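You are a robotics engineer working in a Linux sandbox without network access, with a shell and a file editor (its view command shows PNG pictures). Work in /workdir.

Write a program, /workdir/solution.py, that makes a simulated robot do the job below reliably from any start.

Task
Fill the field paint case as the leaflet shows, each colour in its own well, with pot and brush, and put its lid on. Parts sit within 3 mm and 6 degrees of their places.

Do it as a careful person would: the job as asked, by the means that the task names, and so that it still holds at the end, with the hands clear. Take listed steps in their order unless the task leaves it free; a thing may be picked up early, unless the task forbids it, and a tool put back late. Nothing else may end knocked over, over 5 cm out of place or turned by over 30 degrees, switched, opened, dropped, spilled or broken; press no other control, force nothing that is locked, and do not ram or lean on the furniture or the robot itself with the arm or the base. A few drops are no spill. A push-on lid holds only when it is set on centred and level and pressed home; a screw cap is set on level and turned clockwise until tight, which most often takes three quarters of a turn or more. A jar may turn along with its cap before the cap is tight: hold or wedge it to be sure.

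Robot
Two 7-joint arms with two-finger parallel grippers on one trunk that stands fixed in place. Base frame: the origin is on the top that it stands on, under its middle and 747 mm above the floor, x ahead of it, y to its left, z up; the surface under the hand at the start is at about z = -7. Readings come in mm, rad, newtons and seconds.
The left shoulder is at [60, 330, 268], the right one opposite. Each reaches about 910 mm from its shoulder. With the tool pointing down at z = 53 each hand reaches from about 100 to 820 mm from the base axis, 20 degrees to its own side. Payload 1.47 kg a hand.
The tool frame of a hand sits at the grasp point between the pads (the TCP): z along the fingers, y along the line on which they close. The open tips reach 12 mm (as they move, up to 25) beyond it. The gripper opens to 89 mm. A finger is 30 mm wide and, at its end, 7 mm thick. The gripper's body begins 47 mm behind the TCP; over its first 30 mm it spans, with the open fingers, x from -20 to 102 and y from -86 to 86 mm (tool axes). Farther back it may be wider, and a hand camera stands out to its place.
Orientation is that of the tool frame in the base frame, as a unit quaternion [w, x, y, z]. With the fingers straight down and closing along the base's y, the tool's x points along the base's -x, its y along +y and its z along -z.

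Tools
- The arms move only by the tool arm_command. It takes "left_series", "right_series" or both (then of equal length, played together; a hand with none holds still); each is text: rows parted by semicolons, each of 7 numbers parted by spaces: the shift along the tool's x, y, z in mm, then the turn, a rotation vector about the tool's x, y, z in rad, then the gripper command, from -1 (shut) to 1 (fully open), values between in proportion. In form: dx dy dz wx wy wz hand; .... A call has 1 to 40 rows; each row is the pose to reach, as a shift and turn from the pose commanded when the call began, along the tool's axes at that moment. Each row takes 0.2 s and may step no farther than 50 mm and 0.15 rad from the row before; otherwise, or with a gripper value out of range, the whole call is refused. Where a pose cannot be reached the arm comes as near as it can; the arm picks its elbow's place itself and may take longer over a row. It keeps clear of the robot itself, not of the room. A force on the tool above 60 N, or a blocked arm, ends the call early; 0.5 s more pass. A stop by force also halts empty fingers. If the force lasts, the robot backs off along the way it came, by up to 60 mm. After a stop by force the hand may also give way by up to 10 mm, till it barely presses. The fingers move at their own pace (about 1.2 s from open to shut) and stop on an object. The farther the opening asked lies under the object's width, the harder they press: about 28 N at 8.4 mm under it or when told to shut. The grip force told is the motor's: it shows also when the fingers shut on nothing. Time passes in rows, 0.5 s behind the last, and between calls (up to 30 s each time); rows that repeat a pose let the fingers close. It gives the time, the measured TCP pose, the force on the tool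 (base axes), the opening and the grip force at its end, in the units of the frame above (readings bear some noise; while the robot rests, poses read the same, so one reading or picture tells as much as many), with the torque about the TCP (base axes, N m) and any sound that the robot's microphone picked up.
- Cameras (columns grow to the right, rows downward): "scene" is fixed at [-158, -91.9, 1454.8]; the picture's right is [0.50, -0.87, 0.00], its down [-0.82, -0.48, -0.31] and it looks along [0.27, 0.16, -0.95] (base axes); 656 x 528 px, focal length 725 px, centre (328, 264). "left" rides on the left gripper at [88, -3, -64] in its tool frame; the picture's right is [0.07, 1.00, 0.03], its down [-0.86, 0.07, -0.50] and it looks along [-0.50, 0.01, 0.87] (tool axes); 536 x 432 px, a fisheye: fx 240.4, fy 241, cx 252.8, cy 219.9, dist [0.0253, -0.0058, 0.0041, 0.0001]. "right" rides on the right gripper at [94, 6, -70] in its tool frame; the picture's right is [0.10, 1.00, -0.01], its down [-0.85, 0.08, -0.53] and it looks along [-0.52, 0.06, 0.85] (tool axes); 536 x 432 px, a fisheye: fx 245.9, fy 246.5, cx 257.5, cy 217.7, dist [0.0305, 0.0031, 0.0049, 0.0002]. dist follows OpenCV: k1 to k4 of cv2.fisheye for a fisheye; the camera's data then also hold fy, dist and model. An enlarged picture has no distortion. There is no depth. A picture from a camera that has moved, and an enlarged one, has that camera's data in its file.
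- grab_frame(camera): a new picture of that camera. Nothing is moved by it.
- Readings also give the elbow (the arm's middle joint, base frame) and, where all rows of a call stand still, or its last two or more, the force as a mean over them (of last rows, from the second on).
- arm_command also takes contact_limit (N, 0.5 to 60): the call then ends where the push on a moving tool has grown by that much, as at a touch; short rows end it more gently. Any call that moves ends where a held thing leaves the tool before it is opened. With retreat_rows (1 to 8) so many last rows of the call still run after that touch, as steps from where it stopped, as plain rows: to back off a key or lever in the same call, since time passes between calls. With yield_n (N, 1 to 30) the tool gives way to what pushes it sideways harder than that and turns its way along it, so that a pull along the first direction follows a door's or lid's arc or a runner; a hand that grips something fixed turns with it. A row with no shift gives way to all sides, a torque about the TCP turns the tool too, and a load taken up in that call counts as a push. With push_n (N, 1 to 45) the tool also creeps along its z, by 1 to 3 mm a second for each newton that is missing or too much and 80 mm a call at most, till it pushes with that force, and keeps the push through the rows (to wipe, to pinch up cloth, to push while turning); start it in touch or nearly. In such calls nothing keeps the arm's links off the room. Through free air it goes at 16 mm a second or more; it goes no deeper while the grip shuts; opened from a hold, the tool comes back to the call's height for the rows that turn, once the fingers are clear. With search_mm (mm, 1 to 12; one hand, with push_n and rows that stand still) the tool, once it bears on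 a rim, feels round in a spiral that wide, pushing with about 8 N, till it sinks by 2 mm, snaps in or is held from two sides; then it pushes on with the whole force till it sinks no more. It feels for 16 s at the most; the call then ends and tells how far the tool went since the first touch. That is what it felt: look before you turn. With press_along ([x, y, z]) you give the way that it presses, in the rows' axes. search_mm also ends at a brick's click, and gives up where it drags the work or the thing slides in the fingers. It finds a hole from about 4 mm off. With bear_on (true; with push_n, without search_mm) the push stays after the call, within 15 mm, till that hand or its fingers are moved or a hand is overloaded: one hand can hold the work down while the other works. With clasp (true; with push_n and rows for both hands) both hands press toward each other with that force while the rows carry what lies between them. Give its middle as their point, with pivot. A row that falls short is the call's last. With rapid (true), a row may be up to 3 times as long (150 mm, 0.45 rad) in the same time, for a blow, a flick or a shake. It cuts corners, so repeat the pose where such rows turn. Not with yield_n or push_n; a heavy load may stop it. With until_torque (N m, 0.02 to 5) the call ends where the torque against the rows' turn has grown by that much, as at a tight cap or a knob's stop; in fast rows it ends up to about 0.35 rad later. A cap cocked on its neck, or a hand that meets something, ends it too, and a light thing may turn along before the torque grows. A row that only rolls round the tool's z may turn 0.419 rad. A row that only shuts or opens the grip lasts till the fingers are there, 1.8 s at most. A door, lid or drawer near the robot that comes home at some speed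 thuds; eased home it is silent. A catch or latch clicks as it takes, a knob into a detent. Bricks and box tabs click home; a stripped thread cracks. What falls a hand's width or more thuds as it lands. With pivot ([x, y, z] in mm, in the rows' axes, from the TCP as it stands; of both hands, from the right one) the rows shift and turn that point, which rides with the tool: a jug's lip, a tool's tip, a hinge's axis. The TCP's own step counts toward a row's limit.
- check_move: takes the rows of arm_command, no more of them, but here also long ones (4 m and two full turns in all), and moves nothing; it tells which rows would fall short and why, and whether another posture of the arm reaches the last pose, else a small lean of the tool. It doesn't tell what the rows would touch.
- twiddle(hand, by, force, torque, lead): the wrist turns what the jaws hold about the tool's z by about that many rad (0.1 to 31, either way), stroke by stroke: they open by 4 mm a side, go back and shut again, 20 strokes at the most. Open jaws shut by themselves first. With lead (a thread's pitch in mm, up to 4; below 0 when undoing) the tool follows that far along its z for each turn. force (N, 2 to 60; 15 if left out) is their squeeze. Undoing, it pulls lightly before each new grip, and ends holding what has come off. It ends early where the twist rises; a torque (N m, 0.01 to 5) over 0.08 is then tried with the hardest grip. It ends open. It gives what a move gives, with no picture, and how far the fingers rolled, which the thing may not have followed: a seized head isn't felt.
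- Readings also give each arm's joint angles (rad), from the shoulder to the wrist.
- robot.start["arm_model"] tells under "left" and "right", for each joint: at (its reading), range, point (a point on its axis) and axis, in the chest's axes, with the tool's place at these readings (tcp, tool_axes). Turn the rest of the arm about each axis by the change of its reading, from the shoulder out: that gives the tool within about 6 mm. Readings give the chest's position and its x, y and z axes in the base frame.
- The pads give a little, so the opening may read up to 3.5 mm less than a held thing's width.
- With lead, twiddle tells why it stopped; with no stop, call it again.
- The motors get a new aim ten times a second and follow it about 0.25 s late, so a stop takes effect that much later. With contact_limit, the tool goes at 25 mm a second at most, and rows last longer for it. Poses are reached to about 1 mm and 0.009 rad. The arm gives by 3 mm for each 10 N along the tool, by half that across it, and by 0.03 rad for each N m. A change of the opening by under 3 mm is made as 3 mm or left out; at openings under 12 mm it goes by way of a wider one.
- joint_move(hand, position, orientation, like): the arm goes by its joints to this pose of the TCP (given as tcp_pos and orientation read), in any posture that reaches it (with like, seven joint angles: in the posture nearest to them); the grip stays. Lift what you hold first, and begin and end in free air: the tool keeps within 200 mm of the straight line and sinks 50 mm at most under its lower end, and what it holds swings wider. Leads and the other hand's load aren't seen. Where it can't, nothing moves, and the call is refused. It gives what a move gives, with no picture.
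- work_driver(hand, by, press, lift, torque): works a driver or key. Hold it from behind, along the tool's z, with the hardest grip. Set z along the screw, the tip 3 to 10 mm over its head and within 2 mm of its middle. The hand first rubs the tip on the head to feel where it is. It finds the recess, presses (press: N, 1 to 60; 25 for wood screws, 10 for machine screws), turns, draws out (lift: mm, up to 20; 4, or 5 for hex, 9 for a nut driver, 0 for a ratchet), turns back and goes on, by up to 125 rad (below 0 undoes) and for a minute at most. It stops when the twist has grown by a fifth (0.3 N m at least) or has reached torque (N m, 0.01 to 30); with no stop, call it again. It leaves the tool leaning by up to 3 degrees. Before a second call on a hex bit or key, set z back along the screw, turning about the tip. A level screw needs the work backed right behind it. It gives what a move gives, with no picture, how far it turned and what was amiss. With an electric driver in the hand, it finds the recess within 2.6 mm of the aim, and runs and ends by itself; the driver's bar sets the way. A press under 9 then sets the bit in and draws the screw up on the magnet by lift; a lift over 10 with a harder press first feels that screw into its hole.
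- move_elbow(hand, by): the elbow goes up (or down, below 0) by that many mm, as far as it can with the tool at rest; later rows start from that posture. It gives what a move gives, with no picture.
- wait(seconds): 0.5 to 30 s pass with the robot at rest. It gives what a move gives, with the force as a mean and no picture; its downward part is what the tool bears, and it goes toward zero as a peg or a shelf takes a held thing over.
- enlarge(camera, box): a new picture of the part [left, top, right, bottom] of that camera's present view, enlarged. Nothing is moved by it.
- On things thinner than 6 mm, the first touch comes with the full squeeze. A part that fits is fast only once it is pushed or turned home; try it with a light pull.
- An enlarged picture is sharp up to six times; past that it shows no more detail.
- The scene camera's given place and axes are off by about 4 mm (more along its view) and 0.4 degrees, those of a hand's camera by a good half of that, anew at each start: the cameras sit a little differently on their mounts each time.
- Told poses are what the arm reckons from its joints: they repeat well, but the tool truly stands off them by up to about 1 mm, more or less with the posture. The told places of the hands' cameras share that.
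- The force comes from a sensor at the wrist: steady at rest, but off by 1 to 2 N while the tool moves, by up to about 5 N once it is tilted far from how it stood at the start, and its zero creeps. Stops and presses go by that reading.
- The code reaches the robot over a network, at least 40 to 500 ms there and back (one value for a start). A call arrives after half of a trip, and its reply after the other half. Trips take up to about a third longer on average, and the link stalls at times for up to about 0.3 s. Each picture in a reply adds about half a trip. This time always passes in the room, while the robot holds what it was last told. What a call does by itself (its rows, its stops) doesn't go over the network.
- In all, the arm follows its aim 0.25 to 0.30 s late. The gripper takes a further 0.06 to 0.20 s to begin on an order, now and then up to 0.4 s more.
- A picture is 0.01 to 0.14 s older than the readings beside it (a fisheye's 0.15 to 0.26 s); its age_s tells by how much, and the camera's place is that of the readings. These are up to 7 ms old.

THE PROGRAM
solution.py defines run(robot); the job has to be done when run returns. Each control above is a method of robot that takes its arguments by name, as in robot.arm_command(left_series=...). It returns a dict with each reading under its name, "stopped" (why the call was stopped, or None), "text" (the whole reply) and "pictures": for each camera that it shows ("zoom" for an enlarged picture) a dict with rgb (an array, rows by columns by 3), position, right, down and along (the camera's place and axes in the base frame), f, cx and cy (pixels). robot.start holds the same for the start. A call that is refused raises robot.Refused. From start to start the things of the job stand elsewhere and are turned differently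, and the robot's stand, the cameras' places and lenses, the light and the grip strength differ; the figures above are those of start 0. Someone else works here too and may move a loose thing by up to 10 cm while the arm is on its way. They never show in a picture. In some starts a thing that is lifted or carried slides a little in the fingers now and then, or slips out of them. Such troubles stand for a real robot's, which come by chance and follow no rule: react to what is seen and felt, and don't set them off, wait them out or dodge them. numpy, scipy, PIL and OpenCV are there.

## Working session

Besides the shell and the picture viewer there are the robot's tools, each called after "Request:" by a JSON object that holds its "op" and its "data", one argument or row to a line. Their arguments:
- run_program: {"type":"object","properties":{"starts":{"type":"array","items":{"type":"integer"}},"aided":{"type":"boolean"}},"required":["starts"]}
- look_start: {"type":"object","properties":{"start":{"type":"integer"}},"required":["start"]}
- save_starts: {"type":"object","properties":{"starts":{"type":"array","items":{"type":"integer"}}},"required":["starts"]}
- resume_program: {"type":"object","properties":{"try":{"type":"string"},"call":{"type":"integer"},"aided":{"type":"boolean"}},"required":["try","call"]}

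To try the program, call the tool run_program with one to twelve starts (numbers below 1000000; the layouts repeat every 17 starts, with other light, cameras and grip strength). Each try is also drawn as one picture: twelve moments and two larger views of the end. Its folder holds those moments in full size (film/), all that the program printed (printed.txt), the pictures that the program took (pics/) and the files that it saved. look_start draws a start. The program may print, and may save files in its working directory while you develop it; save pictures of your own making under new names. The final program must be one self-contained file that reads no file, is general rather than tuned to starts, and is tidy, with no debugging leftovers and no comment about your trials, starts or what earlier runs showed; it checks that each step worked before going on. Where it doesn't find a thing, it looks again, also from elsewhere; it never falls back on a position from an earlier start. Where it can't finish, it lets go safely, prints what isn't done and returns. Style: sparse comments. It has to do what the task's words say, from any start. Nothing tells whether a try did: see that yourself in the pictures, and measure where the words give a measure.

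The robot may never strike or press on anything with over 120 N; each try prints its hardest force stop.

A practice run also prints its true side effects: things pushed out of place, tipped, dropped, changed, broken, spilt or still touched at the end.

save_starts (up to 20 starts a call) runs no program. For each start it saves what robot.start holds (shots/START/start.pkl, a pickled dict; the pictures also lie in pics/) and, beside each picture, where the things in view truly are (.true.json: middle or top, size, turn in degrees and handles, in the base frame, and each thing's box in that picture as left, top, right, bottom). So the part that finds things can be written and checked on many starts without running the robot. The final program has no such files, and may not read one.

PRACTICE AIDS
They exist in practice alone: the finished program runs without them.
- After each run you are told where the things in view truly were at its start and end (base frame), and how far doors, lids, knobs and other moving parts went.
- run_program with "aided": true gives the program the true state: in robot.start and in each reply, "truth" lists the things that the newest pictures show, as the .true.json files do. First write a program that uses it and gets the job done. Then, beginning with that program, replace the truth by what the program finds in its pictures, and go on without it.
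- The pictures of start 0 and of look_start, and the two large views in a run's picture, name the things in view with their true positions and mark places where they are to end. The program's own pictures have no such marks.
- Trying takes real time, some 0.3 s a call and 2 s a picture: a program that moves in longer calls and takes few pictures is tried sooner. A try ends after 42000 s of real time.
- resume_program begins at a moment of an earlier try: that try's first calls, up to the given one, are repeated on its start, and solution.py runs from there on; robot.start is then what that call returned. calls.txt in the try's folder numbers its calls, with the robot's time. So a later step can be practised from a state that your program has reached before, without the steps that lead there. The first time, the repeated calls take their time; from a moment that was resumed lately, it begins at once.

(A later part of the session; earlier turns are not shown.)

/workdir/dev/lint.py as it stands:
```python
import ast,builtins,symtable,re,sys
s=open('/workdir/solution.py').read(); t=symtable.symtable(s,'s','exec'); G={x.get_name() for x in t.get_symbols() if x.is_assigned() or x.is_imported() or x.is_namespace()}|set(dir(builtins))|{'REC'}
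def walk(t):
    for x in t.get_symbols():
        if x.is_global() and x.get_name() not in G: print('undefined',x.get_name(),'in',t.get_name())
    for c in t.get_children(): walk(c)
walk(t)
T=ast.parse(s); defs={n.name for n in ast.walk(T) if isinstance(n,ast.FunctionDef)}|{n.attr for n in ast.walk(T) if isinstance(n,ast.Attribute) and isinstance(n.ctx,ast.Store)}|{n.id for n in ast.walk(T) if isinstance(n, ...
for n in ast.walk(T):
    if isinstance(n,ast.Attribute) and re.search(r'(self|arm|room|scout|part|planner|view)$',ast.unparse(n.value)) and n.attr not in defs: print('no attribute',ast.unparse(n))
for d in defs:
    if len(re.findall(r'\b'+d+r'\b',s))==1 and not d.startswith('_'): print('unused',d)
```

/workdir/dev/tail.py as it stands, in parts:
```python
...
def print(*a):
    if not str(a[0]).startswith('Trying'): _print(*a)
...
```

```bash
cd /workdir && python3 - <<'EOF'
import pickle,numpy as np
np.set_printoptions(precision=2,suppress=True,linewidth=170)
for s,ks in ((1,(652,)),(3,(250,)),(5,(274,285))):
    st,log=pickle.load(open(f'runs/022_start{s}/log.pkl','rb'))
    for k in ks:
        n,a,r=log[k-1]; last=[x[2] for x in log[:k] if isinstance(x[2],dict) and 'left_tcp_pos' in x[2]][-1]
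        h=a['hand']; o='left' if h=='right' else 'right'
        print(s,k,h,'from',np.array(last[h+'_tcp_pos']),np.array(last[h+'_joint angles']),'to',np.array(a['position']),np.array(a['like']),'other',np.array(last[o+'_tcp_pos']),np.array(last[o+'_elbow']))
st,log=pickle.load(open('runs/022_start1/log.pkl','rb'))
for k in (233,427):
    for j in (k-1,k):
        n,a,r=log[j-1]; key=[x for x in a if 'series' in x][0]; h=key[:-7]
        print(j,n,a[key].split(';')[-1],len(a[key].split(';')),[r.get(h+x) for x in ('_tcp_pos','_force','_joint angles')],[l[:150] for l in r['text'].splitlines() if 'short' in l or 'reach' in l])
EOF
grep "^#2[23][0-9] \|^#42[0-9] " runs/022_start1/notes.txt | cut -c1-130;  grep "^#3[78][0-9] " runs/022_start5/notes.txt | cut -c1-150 | tail -4
```

```text
1 652 right from [465.7   2.  231.5] [ 0.57  0.14  0.12  1.87 -0.01  1.08 -0.08] to [241.43 326.65 118.08] [ 1.3   0.76  0.    1.29  0.03  0.98 -0.21] other [197.3 630.4 240. ] [ 16.9 249.1 551. ]
3 250 left from [447.  171.9 195.3] [ 0.41 -0.14  0.02  2.3  -0.09  0.97  0.57] to [ 121.85 -157.97  120.24] [ 1.49  0.19  0.    2.15 -0.17  0.78  1.14] other [ 251.8 -598.   239.8] [   4.8 -257.   551.1]
5 274 right from [ 479.6 -249.8  199.3] [ 0.17 -0.11  0.02  2.24 -0.    1.    0.41] to [156.99 175.06 117.2 ] [ 1.38  0.28  0.    2.02 -0.    0.84  0.81] other [332.1 516.6 239.8] [-15.9 278.1 550.7]
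5 285 right from [ 480.  -249.5  198.9] [ 0.21 -0.11 -0.01  2.24 -0.01  1.   -1.16] to [156.61 175.28 117.2 ] [ 1.38  0.28  0.    2.02 -0.    0.84 -2.33] other [331.2 517.3 239.6] [-16.1 277.  550.8]
#222 t281 exam pan 4 [286.42  15.4   12.68] 0.84 0.83 [-0.8 -0.5  1.1 -0.2  0.6 -0. ]
#226 t286 gap 32.80 [ 0.3 -0.3  1.2]
#231 t292 held pan 4 0.70 [-0.1 -0.7  0.5  0.5 -0.7  0.3] 32.80
#232 t292 case 0.86 [-0.4 -0.5 -0.7  0.  -0.  -0.1]
#233 t294 TROUBLE the right hand fell short
#237 t298 held pan 4 0.63 [-0.3 -0.1  0.6 -0.8 -0.4 -0.6] 32.80
#238 t298 case 0.86 [ 0.2 -0.2 -0.   0.  -0.   0. ]
#424 t530 held pan 8 0.68 [ 0.1 -0.5  0.9  0.3 -0.3  0.1] 32.80
#425 t530 case 0.72 [-0.2 -0.2 -0.   0.  -0.   0.1]
#427 t534 TROUBLE the left hand fell short
#376 t464 SEATED pan 7 [-0.1 -0.6  1.1  0.3  0.9  0.2]
#380 t472 grip pan 8 left 8.13 32.57 8.00 [ -4.1   0.  -23.2   0.   10.    0. ]
#383 t476 CHECK left hand would fall short: row 1 (row 1: the arm would meet the other arm; short by 48.0 mm and 0.0 rad; no clear posture reaches the
#383 t476 TROUBLE there is no way to the pan 8Traceback (most recent call last):
  File "<stdin>", line 12, in <module>
IndexError: list index out of range
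```

```bash
cd /workdir && python3 - <<'EOF'
import pickle,numpy as np
st,log=pickle.load(open('runs/022_start1/log.pkl','rb'))
for j in (230,233,234,423,426,427,428):
        n,a,r=log[j-1]; key=[x for x in a if 'series' in x][0]; h=key[:-7]
        print(j,n,a[key].split(';')[-1],len(a[key].split(';')),[r.get(h+x) for x in ('_tcp_pos','_force','_joint angles')],[l[:150] for l in r['text'].splitlines() if 'short' in l or 'reach' in l])
EOF
```

```text
230 arm_command 0.00000 0.00000 0.00000 0.00000 0.00000 0.00000 -1.00000 1 [[330.5, 320.2, 76.5], [0.1, 0.1, 1.1], [1.159, 1.051, 0.037, 0.871, -0.035, 1.222, -0.312]] []
233 arm_command 1.95256 1.20364 27.33596 0.08820 -0.11041 0.00922 -1.00000 6 [[330.9, 320.9, 60.5], [0.1, -0.1, 0.9], [1.157, 1.311, 0.042, 0.428, -0.012, 1.478, -0.323]] ['right hand out of reach, approached as far as the arm can: row 4 (row 4: the arm is stretched; short by 3.0 mm and 0.017 rad)']
234 arm_command 0.00000 0.00000 0.00000 0.00000 0.00000 0.00000 -1.00000 4 [[331.1, 320.9, 60.7], [0.1, 0.0, 1.2], [1.157, 1.309, 0.042, 0.431, -0.012, 1.477, -0.323]] []
423 arm_command 0.00000 0.00000 0.00000 0.00000 0.00000 0.00000 -1.00000 1 [[287.1, 378.1, 75.8], [0.2, 0.2, -0.2], [-0.606, -0.642, 0.525, 3.035, 0.466, 0.737, 0.965]] []
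426 arm_command -1.89710 -0.44866 27.31649 -0.07436 0.12827 0.00016 -1.00000 6 [[287.0, 376.9, 48.6], [0.2, 0.1, 0.0], [-0.412, -0.562, 0.463, 3.159, 0.293, 0.424, 1.227]] []
427 arm_command 0.89365 0.09010 8.70275 0.07921 -0.12272 0.00104 -1.00000 21 [[287.3, 377.0, 48.9], [0.2, 0.2, -0.2], [-0.412, -0.564, 0.461, 3.159, 0.293, 0.426, 1.227]] ["left hand out of reach, approached as far as the arm can: row 4 (row 4: the arm would meet the robot's body; short by 3.0 mm and 0.0 rad)"]
428 arm_command 0.00000 0.00000 0.00000 0.00000 0.00000 0.00000 -1.00000 4 [[287.3, 377.0, 48.9], [0.2, 0.0, -0.1], [-0.412, -0.564, 0.461, 3.159, 0.293, 0.426, 1.227]] []
```

```bash
cd /workdir && awk -F'[# ]' '$2>=180 && $2<=215' runs/022_start3/notes.txt | cut -c1-120;  awk -F'[# ]' '$2>=578 && $2<=612' runs/022_start3/notes.txt | cut -c1-120; awk -F'[# ]' '$2>=345 && $2<=377' runs/022_start1/notes.txt | cut -c1-120
```

```text
#180 t231 grip pan 3 left 13.68 32.54 8.00 [   5.     0.   -23.1   -0.    -0.  -180. ]
#186 t240 exam pan 3 [108.48  69.64   0.15] 0.84 0.94 [ 0.3  0.5  1.   0.  -0.9  0. ]
#190 t245 gap 32.30 [ 0.6 -0.2  0.1]
#195 t251 held pan 3 0.67 [ 0.1  0.2  0.4 -0.3 -0.1  0.2] 32.30
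#196 t251 case 0.83 [ 0.1 -0.2  0.2 -0.   0.   0. ]
#198 t259 insert pan 3 5.29 [-2.1 -1.7 12.2] [ 3.2 -0.3  5.3 -0.2 -0.1  0.2]
#199 t262 wiggle 5.24 [ 0.4 -2.3  8.9] [ 4.   0.7  5.2  0.1 -0.7  0.2]
#199 t262 TROUBLE the pan 3 did not go in
#203 t266 held pan 3 0.71 [ 0.2  0.   0.1  0.4 -0.2 -0.3] 32.30
#204 t266 case 0.85 [-0.2  0.1 -0.  -0.   0.  -0. ]
#206 t273 insert pan 3 0.13 [1.1 1.7 0.7] [-0.1  0.3  0.1 -0.   0.2 -0. ]
#207 t275 pressed 0.25 [0.9 0.7 1. ] 32.30
#212 t281 case 0.83 [-0.4  0.8 -0.2  0.   0.  -0. ]
#213 t281 exam pan 3 [323.16  56.13  15.58] 0.84 0.71 [ 0.8  0.1  0.7 -0.  -0.7  0. ]
#213 t281 SEATED pan 3 [ 0.8  0.1  0.7 -0.  -0.7  0. ]
#581 t836 exam pan 10 [353.67 311.06  10.81] 0.84 0.78 [ 1.   0.5  1.2  0.1 -0.8 -0.1]
#585 t841 gap 32.30 [0.5 1.4 0.5]
#590 t847 held pan 10 0.72 [ 0.2  0.3 -0.3 -0.4  0.3  0.7] 32.30
#591 t847 case 0.84 [-0.5  0.7  0.6  0.   0.   0.2]
#593 t855 insert pan 10 2.30 [-1.3  2.2  8.8] [ 0.5 -0.6  2.3 -0.2  0.2  0.1]
#594 t858 wiggle 2.30 [-0.6  3.4  9.2] [ 0.7 -0.1  2.3 -0.4  0.2  0. ]
#594 t858 TROUBLE the pan 10 did not go in
#598 t862 held pan 10 0.74 [ 0.5  0.1 -2.5  0.8 -0.5 -1. ] 32.30
#599 t862 case 0.85 [ 0.4 -0.5 -0.   0.   0.  -0.1]
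#601 t870 insert pan 10 0.20 [2.  3.3 1.6] [-0.8  0.7  0.2  0.   0.1 -0.1]
#602 t871 pressed 0.10 [0.5 1.9 1.6] 32.30
#607 t876 case 0.84 [-0.1  0.2  0.3  0.   0.   0.2]
#608 t876 exam pan 10 [278.93  20.31  16.14] 0.84 0.78 [ 0.8 -0.4  0.4 -0.3 -0.7  0.3]
#608 t876 SEATED pan 10 [ 0.8 -0.4  0.4 -0.3 -0.7  0.3]
#609 t876 grip pan 11 left 6.64 32.54 8.00 [  2.    0.  -23.1   0.    0.    0. ]
#345 t434 grip pan 7 left 5.66 32.70 8.00 [  0.    0.  -23.1   0.    0.    0. ]
#350 t440 exam pan 7 [275.38 599.39  12.5 ] 0.84 0.82 [-1.2  0.1  1.9  0.1  0.8  0. ]
#354 t445 gap 32.80 [ 0.  -0.2  0.1]
#359 t450 held pan 7 0.61 [-0.6 -0.5  1.2  0.1 -0.5  0.1] 32.80
#360 t450 case 0.72 [-0.1  0.2 -0.1  0.   0.  -0. ]
#362 t457 insert pan 7 2.48 [-0.3  1.5  6.7] [-0.7  2.2  2.5  0.5  0.2  0.1]
#363 t460 wiggle 2.48 [ 0.  -1.5  7.2] [-0.3  2.   2.5  0.5  0.2  0.1]
#363 t460 TROUBLE the pan 7 did not go in
#367 t464 held pan 7 0.69 [ 0.1 -0.  -0.1  0.1  0.2 -0.1] 32.80
#368 t464 case 0.68 [-0.4  0.2 -0.1  0.   0.  -0.1]
#370 t471 insert pan 7 0.32 [ 1.8 -1.9  0.2] [ 0.4  0.4  0.3  0.  -0.  -0.2]
#371 t472 pressed -0.78 [-0.1 -0.2  1.7] 32.80
#376 t478 case 0.76 [-0.2  0.8  0.1  0.   0.  -0.2]
#377 t478 exam pan 7 [289.34 406.71  18.3 ] 0.72 4.16 [-0.2 -0.5  0.9  0.   4.2 -0.1]
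#377 t478 ASKEW pan 7 [-0.2 -0.5  0.9  0.   4.2 -0.1]
```

```bash
cd /workdir && wc -l src/*.py && cat dev/build.sh && cat dev/ed.py
```

```text
  171 src/a_core.py
  182 src/b_view.py
  171 src/c_arm.py
   99 src/d_shapes.py
  185 src/e_find.py
  237 src/f_parts.py
  248 src/g_room.py
  274 src/h_scout.py
  334 src/i_job.py
 1901 total
cd /workdir; cat src/*.py "$@" dev/tail.py > solution.py; python3 -m py_compile solution.py
python3 dev/lint.py
def sub(name,*pairs):
    import glob
    p=glob.glob('/workdir/src/'+name+'*.py')[0]; s=open(p).read()
    for pair in pairs:
        if len(pair)==2:
            assert s.count(pair[0])==1,(s.count(pair[0]),pair[0]); s=s.replace(*pair)
        else:
            a=s.index(pair[0]); b=s.index(pair[1],a+1) if pair[1] else len(s); s=s[:a]+pair[2]+s[b:]
    open(p,'w').write(s)
```

```bash
cd /workdir && cat src/a_core.py src/b_view.py src/c_arm.py
```

```text
"""Fill the field paint case as its leaflet shows and put the lid on.

Lengths are in mm. Shapes are nominal; their common scale is measured on the case.
"""
import itertools
from collections import Counter, namedtuple
from contextlib import suppress
from functools import cached_property

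import cv2
import numpy as np
from scipy.optimize import least_squares, linear_sum_assignment
from scipy.spatial.transform import Rotation

X, Y, Z = np.eye(3)
FINGERS_DOWN = np.diag([-1.0, 1.0, -1.0])
FULL_GAP = 88.8


class Trouble(Exception):
    """A step did not work, and may be tried again."""


class GiveUp(Exception):
    """Trying the same step again is of no use."""


# ---------------------------------------------------------------- geometry

def turn(vector):
    return cv2.Rodrigues(np.asarray(vector, float))[0]


def about(axis, degrees):
    return turn(axis * np.radians(degrees))


def turn_vector(matrix):
    return Rotation.from_matrix(matrix).as_rotvec()


def norm(vectors):
    return np.linalg.norm(vectors, axis=-1)


def unit(vectors):
    return vectors / np.maximum(norm(vectors), 1e-9)[..., None]


def wrap(degrees):
    return (degrees + 180) % 360 - 180


def bearing(vector):
    return np.degrees(np.arctan2(vector[1], vector[0]))


def grid(*values):
    return np.array(list(itertools.product(*values)), float)


def corners(low, high):
    return grid(*zip(low, high))


class Pose:
    def __init__(self, p=(0, 0, 0), R=np.eye(3)):
        self.p, self.R = np.array(p, float), R

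    def __call__(self, points):
        return np.asarray(points, float) @ self.R.T + self.p

    def __matmul__(self, other):
        return Pose(self(other.p), self.R @ other.R)

    def __add__(self, shift):
        return Pose(self.p + shift, self.R)

    @property
    def inv(self):
        return Pose(-self.p @ self.R, self.R.T)

    @property
    def yaw(self):
        return bearing(self.R[:, 1]) - 90

    @property
    def tilt(self):
        return np.degrees(np.arccos(np.clip(self.R[2, 2], -1, 1)))

    def levelled(self):
        return Pose(self.p, about(Z, self.yaw))

    def spun(self, degrees):
        return Pose(self.p, self.R @ about(Z, degrees))

    def backed(self, length):
        return self + -length * self.R[:, 2]

    def at_height(self, z):
        return Pose([*self.p[:2], z], self.R)

    def apart(self, other):
        """Distance in mm and angle in degrees."""
        return norm(other.p - self.p), np.degrees(norm(turn_vector(self.R.T @ other.R)))

    def near(self, other, mm, degrees):
        length, angle = self.apart(other)
        return length <= mm and angle <= degrees

    def toward(self, other, part):
        return Pose(self.p + part * (other.p - self.p), self.R @ turn(part * turn_vector(self.R.T @ other.R)))


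def steps(start, goals, mm=40.0, degrees=8.0):
    path = []
    for goal in goals:
        length, angle = start.apart(goal)
        count = max(1, int(np.ceil(max(length / mm, angle / degrees))))
        path += [start.toward(goal, (k + 1) / count) for k in range(count)]
        start = goal
    return path


def tip_reach(gap):
    """How far the finger tips stand beyond the TCP; they swing on 55 mm links."""
    return np.sqrt(55.0 ** 2 - (35.5 - (FULL_GAP - gap) / 2) ** 2) - 30.0


def finger_boxes(gap, spread=0.0):
    """The room that the fingers take at this gap, and while each opens by spread."""
    tip, half = tip_reach(gap), gap / 2
    boxes = []
    for side in (-1, 1):
        for width, thick, back, front in ((15, 7, 18, 0), (15, 11, 38, 18), (16, 20, 52, 38), (17, 34, 75, 52)):
            inner, outer = sorted((side * half, side * (half + thick + spread)))
            boxes.append(([-width, inner, tip - back], [width, outer, tip - front]))
    return boxes


PALM_BOX = ([-24, -58, -80], [24, 58, -45])
HAND_BOXES = [PALM_BOX, ([-42, -62, -150], [42, 62, -78]), ([-48, -48, -290], [48, 48, -150]),
              ([70, -30, -108], [126, 30, -52]), ([30, -14, -138], [84, 14, -76])]


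def blocks(boxes, pose=Pose()):
    """Boxes (low, high) of that frame, each as its middle, half size and three axes."""
    low, high = np.array(boxes, float).transpose(1, 0, 2)
    axes = np.tile(pose.R.T, (len(low), 1, 1))
    return np.concatenate([pose((low + high) / 2)[:, None], (high - low)[:, None] / 2, axes], 1)


def round_boxes(radius, low, high):
    return [([-a * radius, -b * radius, low], [a * radius, b * radius, high])
            for a, b in ((1, 0.45), (0.8, 0.8), (0.45, 1))]


def clearance(first, second, most=20.0):
    """A lower bound on the distance between two sets of blocks; below 0 where they overlap."""
    def gaps(a, b, axes):
        extent = sum((abs(axes @ block[:, 2:].transpose(0, 2, 1)) * block[:, 1:2]).sum(2) for block in (a, b))
        return (abs((axes * (a[:, :1] - b[:, :1])).sum(2)) - extent).max(1)

    a, b = np.repeat(first, len(second), 0), np.tile(second, (len(first), 1, 1))
    by_faces = gaps(a, b, np.concatenate([a[:, 2:], b[:, 2:]], 1))
    close = by_faces < most
    a, b = a[close], b[close]
    by_edges = gaps(a, b, unit(np.cross(a[:, 2:, None], b[:, None, 2:]).reshape(-1, 9, 3) + 1e-6))
    return np.maximum(by_faces[close], by_edges).min(initial=most)


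# ---------------------------------------------------------------- pictures and outlines

class View:
    """An enlarged (pinhole) picture with the camera's and the tool's pose."""

    def __init__(self, picture, camera, tool):
        self.rgb = cv2.GaussianBlur(np.asarray(picture["rgb"], np.float32), (0, 0), 0.7)
        self.camera, self.tool, self.f = camera, tool, picture["f"]
        self.centre = np.array([picture["cx"], picture["cy"]]) - 0.5
        self.hidden = np.zeros(self.rgb.shape[:2], np.uint8)

    @cached_property
    def white(self):
        return self.rgb.min(2)

    @cached_property
    def bright(self):
        return 100 * np.log(self.rgb[..., :2].mean(2) + 20)

    @cached_property
    def blue(self):
        return self.rgb[..., 2] - 0.92 * self.rgb[..., 0]

    @cached_property
    def red(self):
        return 200 * np.maximum(self.rgb[..., 0] - 1.3 * self.rgb[..., 1], 0) / (self.rgb[..., 0] + 60)

    @cached_property
    def warm(self):
        return 200 * (self.rgb[..., 0] - self.rgb[..., 2]) / (self.rgb[..., 0] + self.rgb[..., 2] + 20)

    def project(self, points, camera=None):
        local = (camera or self.camera).inv(points)
        return local[..., :2] / np.maximum(local[..., 2:], 1.0) * self.f + self.centre

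    def rays(self, pixels):
        flat = (np.asarray(pixels, float) - self.centre) / self.f
        return np.concatenate([flat, np.ones_like(flat[..., :1])], -1) @ self.camera.R.T

    def on_level(self, pixels, z):
        rays = self.rays(pixels)
        return self.camera.p + rays * (z - self.camera.p[2]) / np.minimum(rays[..., 2:], -0.05)

    def density(self, points):
        """Pixels per mm at these points."""
        return self.f / np.maximum(self.camera.inv(points)[..., 2], 20.0)

    def hide(self, points, margin=2.0):
        hull = cv2.convexHull(np.clip(self.project(points), -4000, 4000).astype(np.int32))
        cv2.fillConvexPoly(self.hidden, hull, 1)
        cv2.polylines(self.hidden, [hull], True, 1, max(1, int(2 * margin * self.density(points.mean(0)))))

    def hide_boxes(self, boxes, pose, margin=2.0):
        for box in boxes:
            self.hide(pose(corners(*box)), margin)

    def shows(self, pixels):
        at = np.round(pixels).astype(int)
        inside = np.clip(at, 0, np.array(self.hidden.shape[::-1]) - 1)
        return (at == inside).all(-1) & (self.hidden[inside[..., 1], inside[..., 0]] == 0)

    def colours(self, points):
        pixels = self.project(points)
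        return sample(self.rgb, pixels[None])[0][self.shows(pixels)]


def sample(image, pixels):
    pixels = pixels.astype(np.float32)
    return cv2.remap(image, pixels[..., 0], pixels[..., 1], cv2.INTER_LINEAR, borderMode=cv2.BORDER_REPLICATE)


def rectangle(size, centre=(0, 0), step=3.0, trim=1.5):
    """Points along a level rectangle, each with its outward normal."""
    half = np.array([*size, 0]) / 2
    for out in (X, Y, -X, -Y):
        along = np.cross(Z, out)
        length = abs(half @ along) - trim
        for t in np.linspace(-length, length, max(2, int(2 * length / step) + 1)):
            yield np.array([*centre, 0]) + out * half + t * along, out


def circle(radius, centre=(0, 0), count=36):
    for k in range(count):
        out = about(Z, 360 * k / count) @ X
        yield np.array([*centre, 0]) + radius * out, out


FREE = (30, 30, 30, 40, 40, 40)
LEVEL = (30, 30, 30, 0.01, 0.01, 40)
RESTING = (30, 30, 0.01, 0.01, 0.01, 40)
SLIDING = (30, 30, 0.01, 0.01, 0.01, 0.01)


class Outline:
    """The edges of a thing, as steps in one feature of the picture."""

    def __init__(self, feature, scale, contrast=5.0, signed=True):
        self.feature, self.scale, self.contrast, self.signed = feature, scale, contrast, signed
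        self.rows = []

    def add(self, point, along, rise, *faces):
        """The feature grows toward rise; each face (normal, least cosine) has to look at the camera."""
        faces = [*faces, (Z, -2), (Z, -2)][:2]
        self.rows.append(np.hstack([point * self.scale, along, rise, *faces[0], *faces[1]]))

    def level_edge(self, point, out, z, rise, *faces):
        self.add(point + z * Z, np.cross(Z, out), rise, *faces)

    def wall(self, ring, facing, rise, z_seen, z_unseen):
        """An upright wall bounds the feature at one height if it is seen, else at another."""
        for point, out in ring:
            self.level_edge(point, out, z_seen, rise * out, (facing * out, 0))
            self.level_edge(point, out, z_unseen, rise * out, (-facing * out, 0))

    @cached_property
    def table(self):
        return np.array(self.rows)

    def visible(self, eye):
        rows = self.table
        look = unit(eye - rows[:, :3])
        rows = rows[((look * rows[:, 9:12]).sum(1) > rows[:, 12]) & ((look * rows[:, 13:16]).sum(1) > rows[:, 16])]
        return rows[:, :3], rows[:, 3:6], rows[:, 6:9]

    def match(self, view, pose, reach):
        """Model points, the edge pixels found for them, the edges' normals, and how many were sought."""
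        points, along, rise = self.visible(pose.inv(view.camera.p))
        pixels = view.project(pose(points))
        shown = view.shows(pixels)
        points, along, rise, pixels = points[shown], along[shown], rise[shown], pixels[shown]
        if not len(points):
            return points, pixels, pixels, 0
        normals = unit(view.project(pose(points + 0.1 * along)) - pixels)[:, ::-1] * [-1, 1]
        normals *= np.sign(((view.project(pose(points + 0.1 * rise)) - pixels) * normals).sum(1))[:, None]
        span = np.clip(reach * view.density(pose(points)), 1.6, 60)[:, None]
        offsets = np.arange(-np.ceil(span.max()) - 2, np.ceil(span.max()) + 2.1, 0.5)
        lines = pixels[:, None] + offsets[:, None] * normals[:, None]
        beside = 1.5 * normals[:, None, ::-1] * [-1, 1]
        values = sum(sample(getattr(view, self.feature), lines + k * beside) for k in (-1, 0, 1)) / 3
        slope = values[:, 4:] - values[:, :-4]
        slope = slope if self.signed else abs(slope)
        before, here, after, offsets = slope[:, :-2], slope[:, 1:-1], slope[:, 2:], offsets[3:-3]
        peak = (here >= before) & (here > after) & (here > self.contrast) & (abs(offsets) <= span)
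        worth = here * (peak & view.shows(lines[:, 3:-3])) * (1 - 0.5 * (offsets / span) ** 2)
        best = np.arange(len(points)), worth.argmax(1)
        bend = np.minimum(before[best] - 2 * here[best] + after[best], -1e-6)
        shift = offsets[best[1]] + 0.25 * (before[best] - after[best]) / bend
        found = worth[best] > 0
        return points[found], (pixels + shift[:, None] * normals)[found], normals[found], len(points)

    def fit(self, views, guess, reaches, give=FREE, fewest=20):
        """The pose that lays the edges on the pictures, and the share of them that is borne out.

        give tells how freely the pose may leave the guess: mm along, degrees about the base axes.
        """
        pose = guess
        stiffness = np.diag(1 / np.r_[give[:3], np.radians(give[3:])] ** 2)
        for reach in reaches:
            matches = [(view, *self.match(view, pose, reach)) for view in views]
            if sum(len(match[1]) for match in matches) < fewest:
                return guess, 0.0
            for _ in range(4):
                misses, slopes, pixel = map(np.concatenate, zip(*(edge_misses(pose, *m[:4]) for m in matches)))
                weights = 1 / (1 + (misses / np.maximum(reach / 4, 0.4 * pixel)) ** 2)
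                drift = np.r_[pose.p - guess.p, cv2.Rodrigues(pose.R @ guess.R.T)[0].ravel()]
                change = -np.linalg.solve((slopes.T * weights) @ slopes + stiffness,
                                          slopes.T @ (weights * misses) + stiffness @ drift)
                pose = Pose(pose.p + change[:3], turn(change[3:]) @ pose.R)
        close = (abs(misses) < 0.4 * reaches[-1] + 0.5 * pixel).sum()
        return pose, close / (sum(match[4] for match in matches) + fewest)


def edge_misses(pose, view, points, pixels, normals):
    """Misses across the edges in mm, their slopes by shift and turn, and the size of a pixel."""
    world = pose(points)
    projected = view.project(world)
    pixel = 1 / view.density(world)
    depthward = -((projected - view.centre) * normals).sum(1) / view.f
    push = np.c_[normals, depthward] @ view.camera.R.T
    return ((projected - pixels) * normals).sum(1) * pixel, np.c_[push, np.cross(world - pose.p, push)], pixel


# ---------------------------------------------------------------- the arms

def camera_pose(picture):
    axes = np.array([picture["right"], picture["down"], picture["along"]], float).T
    return Pose(picture["position"], Rotation.from_matrix(axes).as_matrix())


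class Arm:
    def __init__(self, robot, name):
        self.robot, self.name = robot, name
        model, chest = robot.start["arm_model"][name], np.array(robot.start["chest position"])
        self.rest, self.limits = np.array(model["at"]), np.array(model["range"])
        self.pivots, self.axes = np.array(model["point"]) + chest, unit(np.array(model["axis"]))
        self.shoulder, self.sense = self.pivots[0], np.sign(self.axes[0, 2])
        self.read(robot.start)
        self.rest_pose = self.aim = self.pose
        self.opening, self.parked = FULL_GAP, False
        self.part = self.held = self.width = None
        self.lens = robot.start["pictures"][name]
        self.told_mount = self.mount = self.pose.inv @ camera_pose(self.lens)

    def read(self, reply):
        w, *xyz = reply[self.name + "_orientation"]
        self.pose = Pose(reply[self.name + "_tcp_pos"], Rotation.from_quat([*xyz, w]).as_matrix())
        self.joints = np.array(reply[self.name + "_joint angles"])
        self.force = np.array(reply[self.name + "_force"])
        self.gap = reply[self.name + "_finger_gap"]

    def forward(self, joints):
        """Tool pose, joint pivots and joint axes at these angles."""
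        frame, pivots, axes = Pose(), [], []
        for pivot, axis, angle in zip(self.pivots, self.axes, joints - self.rest):
            pivots.append(frame(pivot))
            axes.append(frame.R @ axis)
            R = turn(axis * angle)
            frame = frame @ Pose(pivot - R @ pivot, R)
        return frame @ self.rest_pose, np.array(pivots), np.array(axes)

    def outward(self, point):
        """The tool's yaw that keeps the wrist mid-range, with the camera away from the shoulder."""
        return bearing(point - self.shoulder) + 180

    def solve(self, goal, margin=0.03):
        """Joint angles for this tool pose with the elbow up, or None."""
        heading = bearing(goal.backed(250).p - self.shoulder)
        roll = wrap(heading + 180 - goal.yaw)
        joints = np.array([self.sense * np.radians(heading), 0, 0, 2.3, 0, 0.85, self.sense * np.radians(roll)])
        moving = [0, 1, 3, 4, 5, 6]
        for _ in range(25):
            pose, pivots, axes = self.forward(joints)
            miss = np.r_[(goal.p - pose.p) / 300, turn_vector(goal.R @ pose.R.T)]
            if norm(miss) < 1e-3:
                joints[6] = np.radians(wrap(np.degrees(joints[6])))
                inside = (joints > self.limits[:, 0] + margin) & (joints < self.limits[:, 1] - margin)
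                return joints if inside.all() and abs(joints[6]) < 2.85 and joints[3] > 0.5 else None
            slopes = np.c_[np.cross(axes, pose.p - pivots) / 300, axes][moving].T
            change = np.linalg.solve(slopes.T @ slopes + 1e-3 * np.eye(6), slopes.T @ miss)
            joints[moving] += change / max(1.0, abs(change).max() / 0.5)
        return None

    def series(self, path, opening=None):
        grip = np.clip(2 * (opening or self.opening) / FULL_GAP - 1, -1, 1)
        rows = [self.aim.inv @ pose for pose in path]
        text = ";".join(" ".join(f"{v:.5f}" for v in (*row.p, *turn_vector(row.R), grip)) for row in rows)
        return {self.name + "_series": text}

    def play(self, path, **options):
        """Run these rows; tells whether a contact limit ended them."""
        for first in range(0, len(path), 40):
            rows = path[first:first + 40]
            reply = self.robot.arm_command(**self.series(rows), **options)
            self.read(reply)
            stopped = reply["stopped"]
            if stopped and "row's line" in stopped:
                line = [self.aim] + steps(self.aim, rows, 0.2, 1.0)
                self.aim = min(line, key=lambda pose: norm(pose.p - self.pose.p))
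                return True
            if stopped or not self.pose.near(rows[-1], 4 + 0.4 * norm(self.force), 4):
                self.aim = self.pose
                raise Trouble(stopped or f"the {self.name} hand fell short")
            self.aim = rows[-1]
        return False

    def move(self, *goals, mm=30.0, degrees=8.0, **options):
        return self.play(steps(self.aim, goals, mm, degrees), **options)

    def approach(self, goal):
        if self.move(goal, mm=5.0, contact_limit=7):
            raise Trouble(f"the {self.name} hand met something")

    def pause(self):
        self.play([self.aim])

    def grip(self, opening):
        self.opening = float(np.clip(opening, 0, FULL_GAP))
        self.pause()

    def body(self, pose):
        """The blocks of the hand and its load."""
        hand = blocks(finger_boxes(self.gap) + HAND_BOXES, pose)
        return np.concatenate([hand, blocks(self.part.boxes, pose @ self.held)]) if self.part else hand

    def can_follow(self, path):
        """Whether the arm gets along these poses, clear of the robot itself."""
        path = path[::-1][::int(np.ceil(len(path) / 40))][::-1]
        try:
            return "fall short" not in self.robot.check_move(**self.series(path))["text"]
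        except self.robot.Refused:
            return False

    def may_stand(self, pose, opening):
        """Whether any posture brings the tool there, clear of the robot itself."""
        return "no clear posture" not in self.robot.check_move(**self.series([pose], opening))["text"]

    def swing(self, goal, joints):
        """Go by the joints, through free air; tells whether the robot took the order."""
        x, y, z, w = Rotation.from_matrix(goal.R).as_quat().tolist()
        try:
            reply = self.robot.joint_move(hand=self.name, position=goal.p.tolist(),
                                          orientation=[w, x, y, z], like=joints.tolist())
        except self.robot.Refused:
            return False
        self.read(reply)
        self.aim = goal
        if reply["stopped"] or not self.pose.near(goal, 5, 3):
            self.aim = self.pose
            raise Trouble(reply["stopped"] or f"the {self.name} hand fell short")
        return True

    def station(self, heading, radius, z):
        """A tool pose about the shoulder; the heading counts toward the other arm."""
        place = self.shoulder * [1, 1, 0] + radius * about(Z, self.sense * heading) @ X + z * Z
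        return Pose(place, about(Z, self.outward(place)) @ FINGERS_DOWN)

    def front_heading(self, pose):
        """The heading over the open table that is nearest to that of the pose."""
        return np.clip(self.sense * bearing(pose.p - self.shoulder), -60, 45)

    def viewpoint(self, target, distance, yaw, pitch, slant=18.0):
        """The tool pose whose camera has the target at this distance, slant degrees off the tool's axis."""
        R = about(Z, yaw) @ FINGERS_DOWN @ about(Y, pitch)
        return Pose(target - R @ (self.mount.p + distance * about(Y, -slant) @ Z), R)

    def fisheye(self, flat):
        radius = np.maximum(norm(flat), 1e-9)[:, None]
        angle = np.arctan(radius)
        bent = angle * (1 + sum(k * angle ** (2 * n + 2) for n, k in enumerate(self.lens["dist"])))
        return flat * bent / radius * [self.lens["f"], self.lens["fy"]] + [self.lens["cx"], self.lens["cy"]]

    def look(self, points, masked=True):
        """An enlarged picture that takes in these points, as far as the camera sees them."""
        local = (self.pose @ self.mount).inv(points)
        flat = np.clip(local[:, :2] / np.maximum(local[:, 2:], 1.0), [-1.3, -1.1], [1.3, 0.9])
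        middle = (flat.min(0) + flat.max(0)) / 2
        half = np.maximum(np.ptp(flat, axis=0) / 2, 0.2)
        return self.picture(middle - half, middle + half, masked)

    def picture(self, low, high, masked=True):
        a, b, c, d = self.fisheye(corners(low, high))
        rows, columns = self.lens["rgb"].shape[:2]
        box = max(a[0], b[0], 0), max(a[1], c[1], 0), min(c[0], d[0], columns), min(b[1], d[1], rows)
        picture = self.robot.enlarge(camera=self.name, box=[int(round(v)) for v in box])["pictures"]["zoom"]
        tool = camera_pose(picture) @ self.told_mount.inv
        view = View(picture, tool @ self.mount, tool)
        if masked:
            view.hide_boxes(finger_boxes(self.gap) + [PALM_BOX], tool)
        if masked and self.part:
            view.hide_boxes([(self.part.low, self.part.high)], tool @ self.held)
        return view
```

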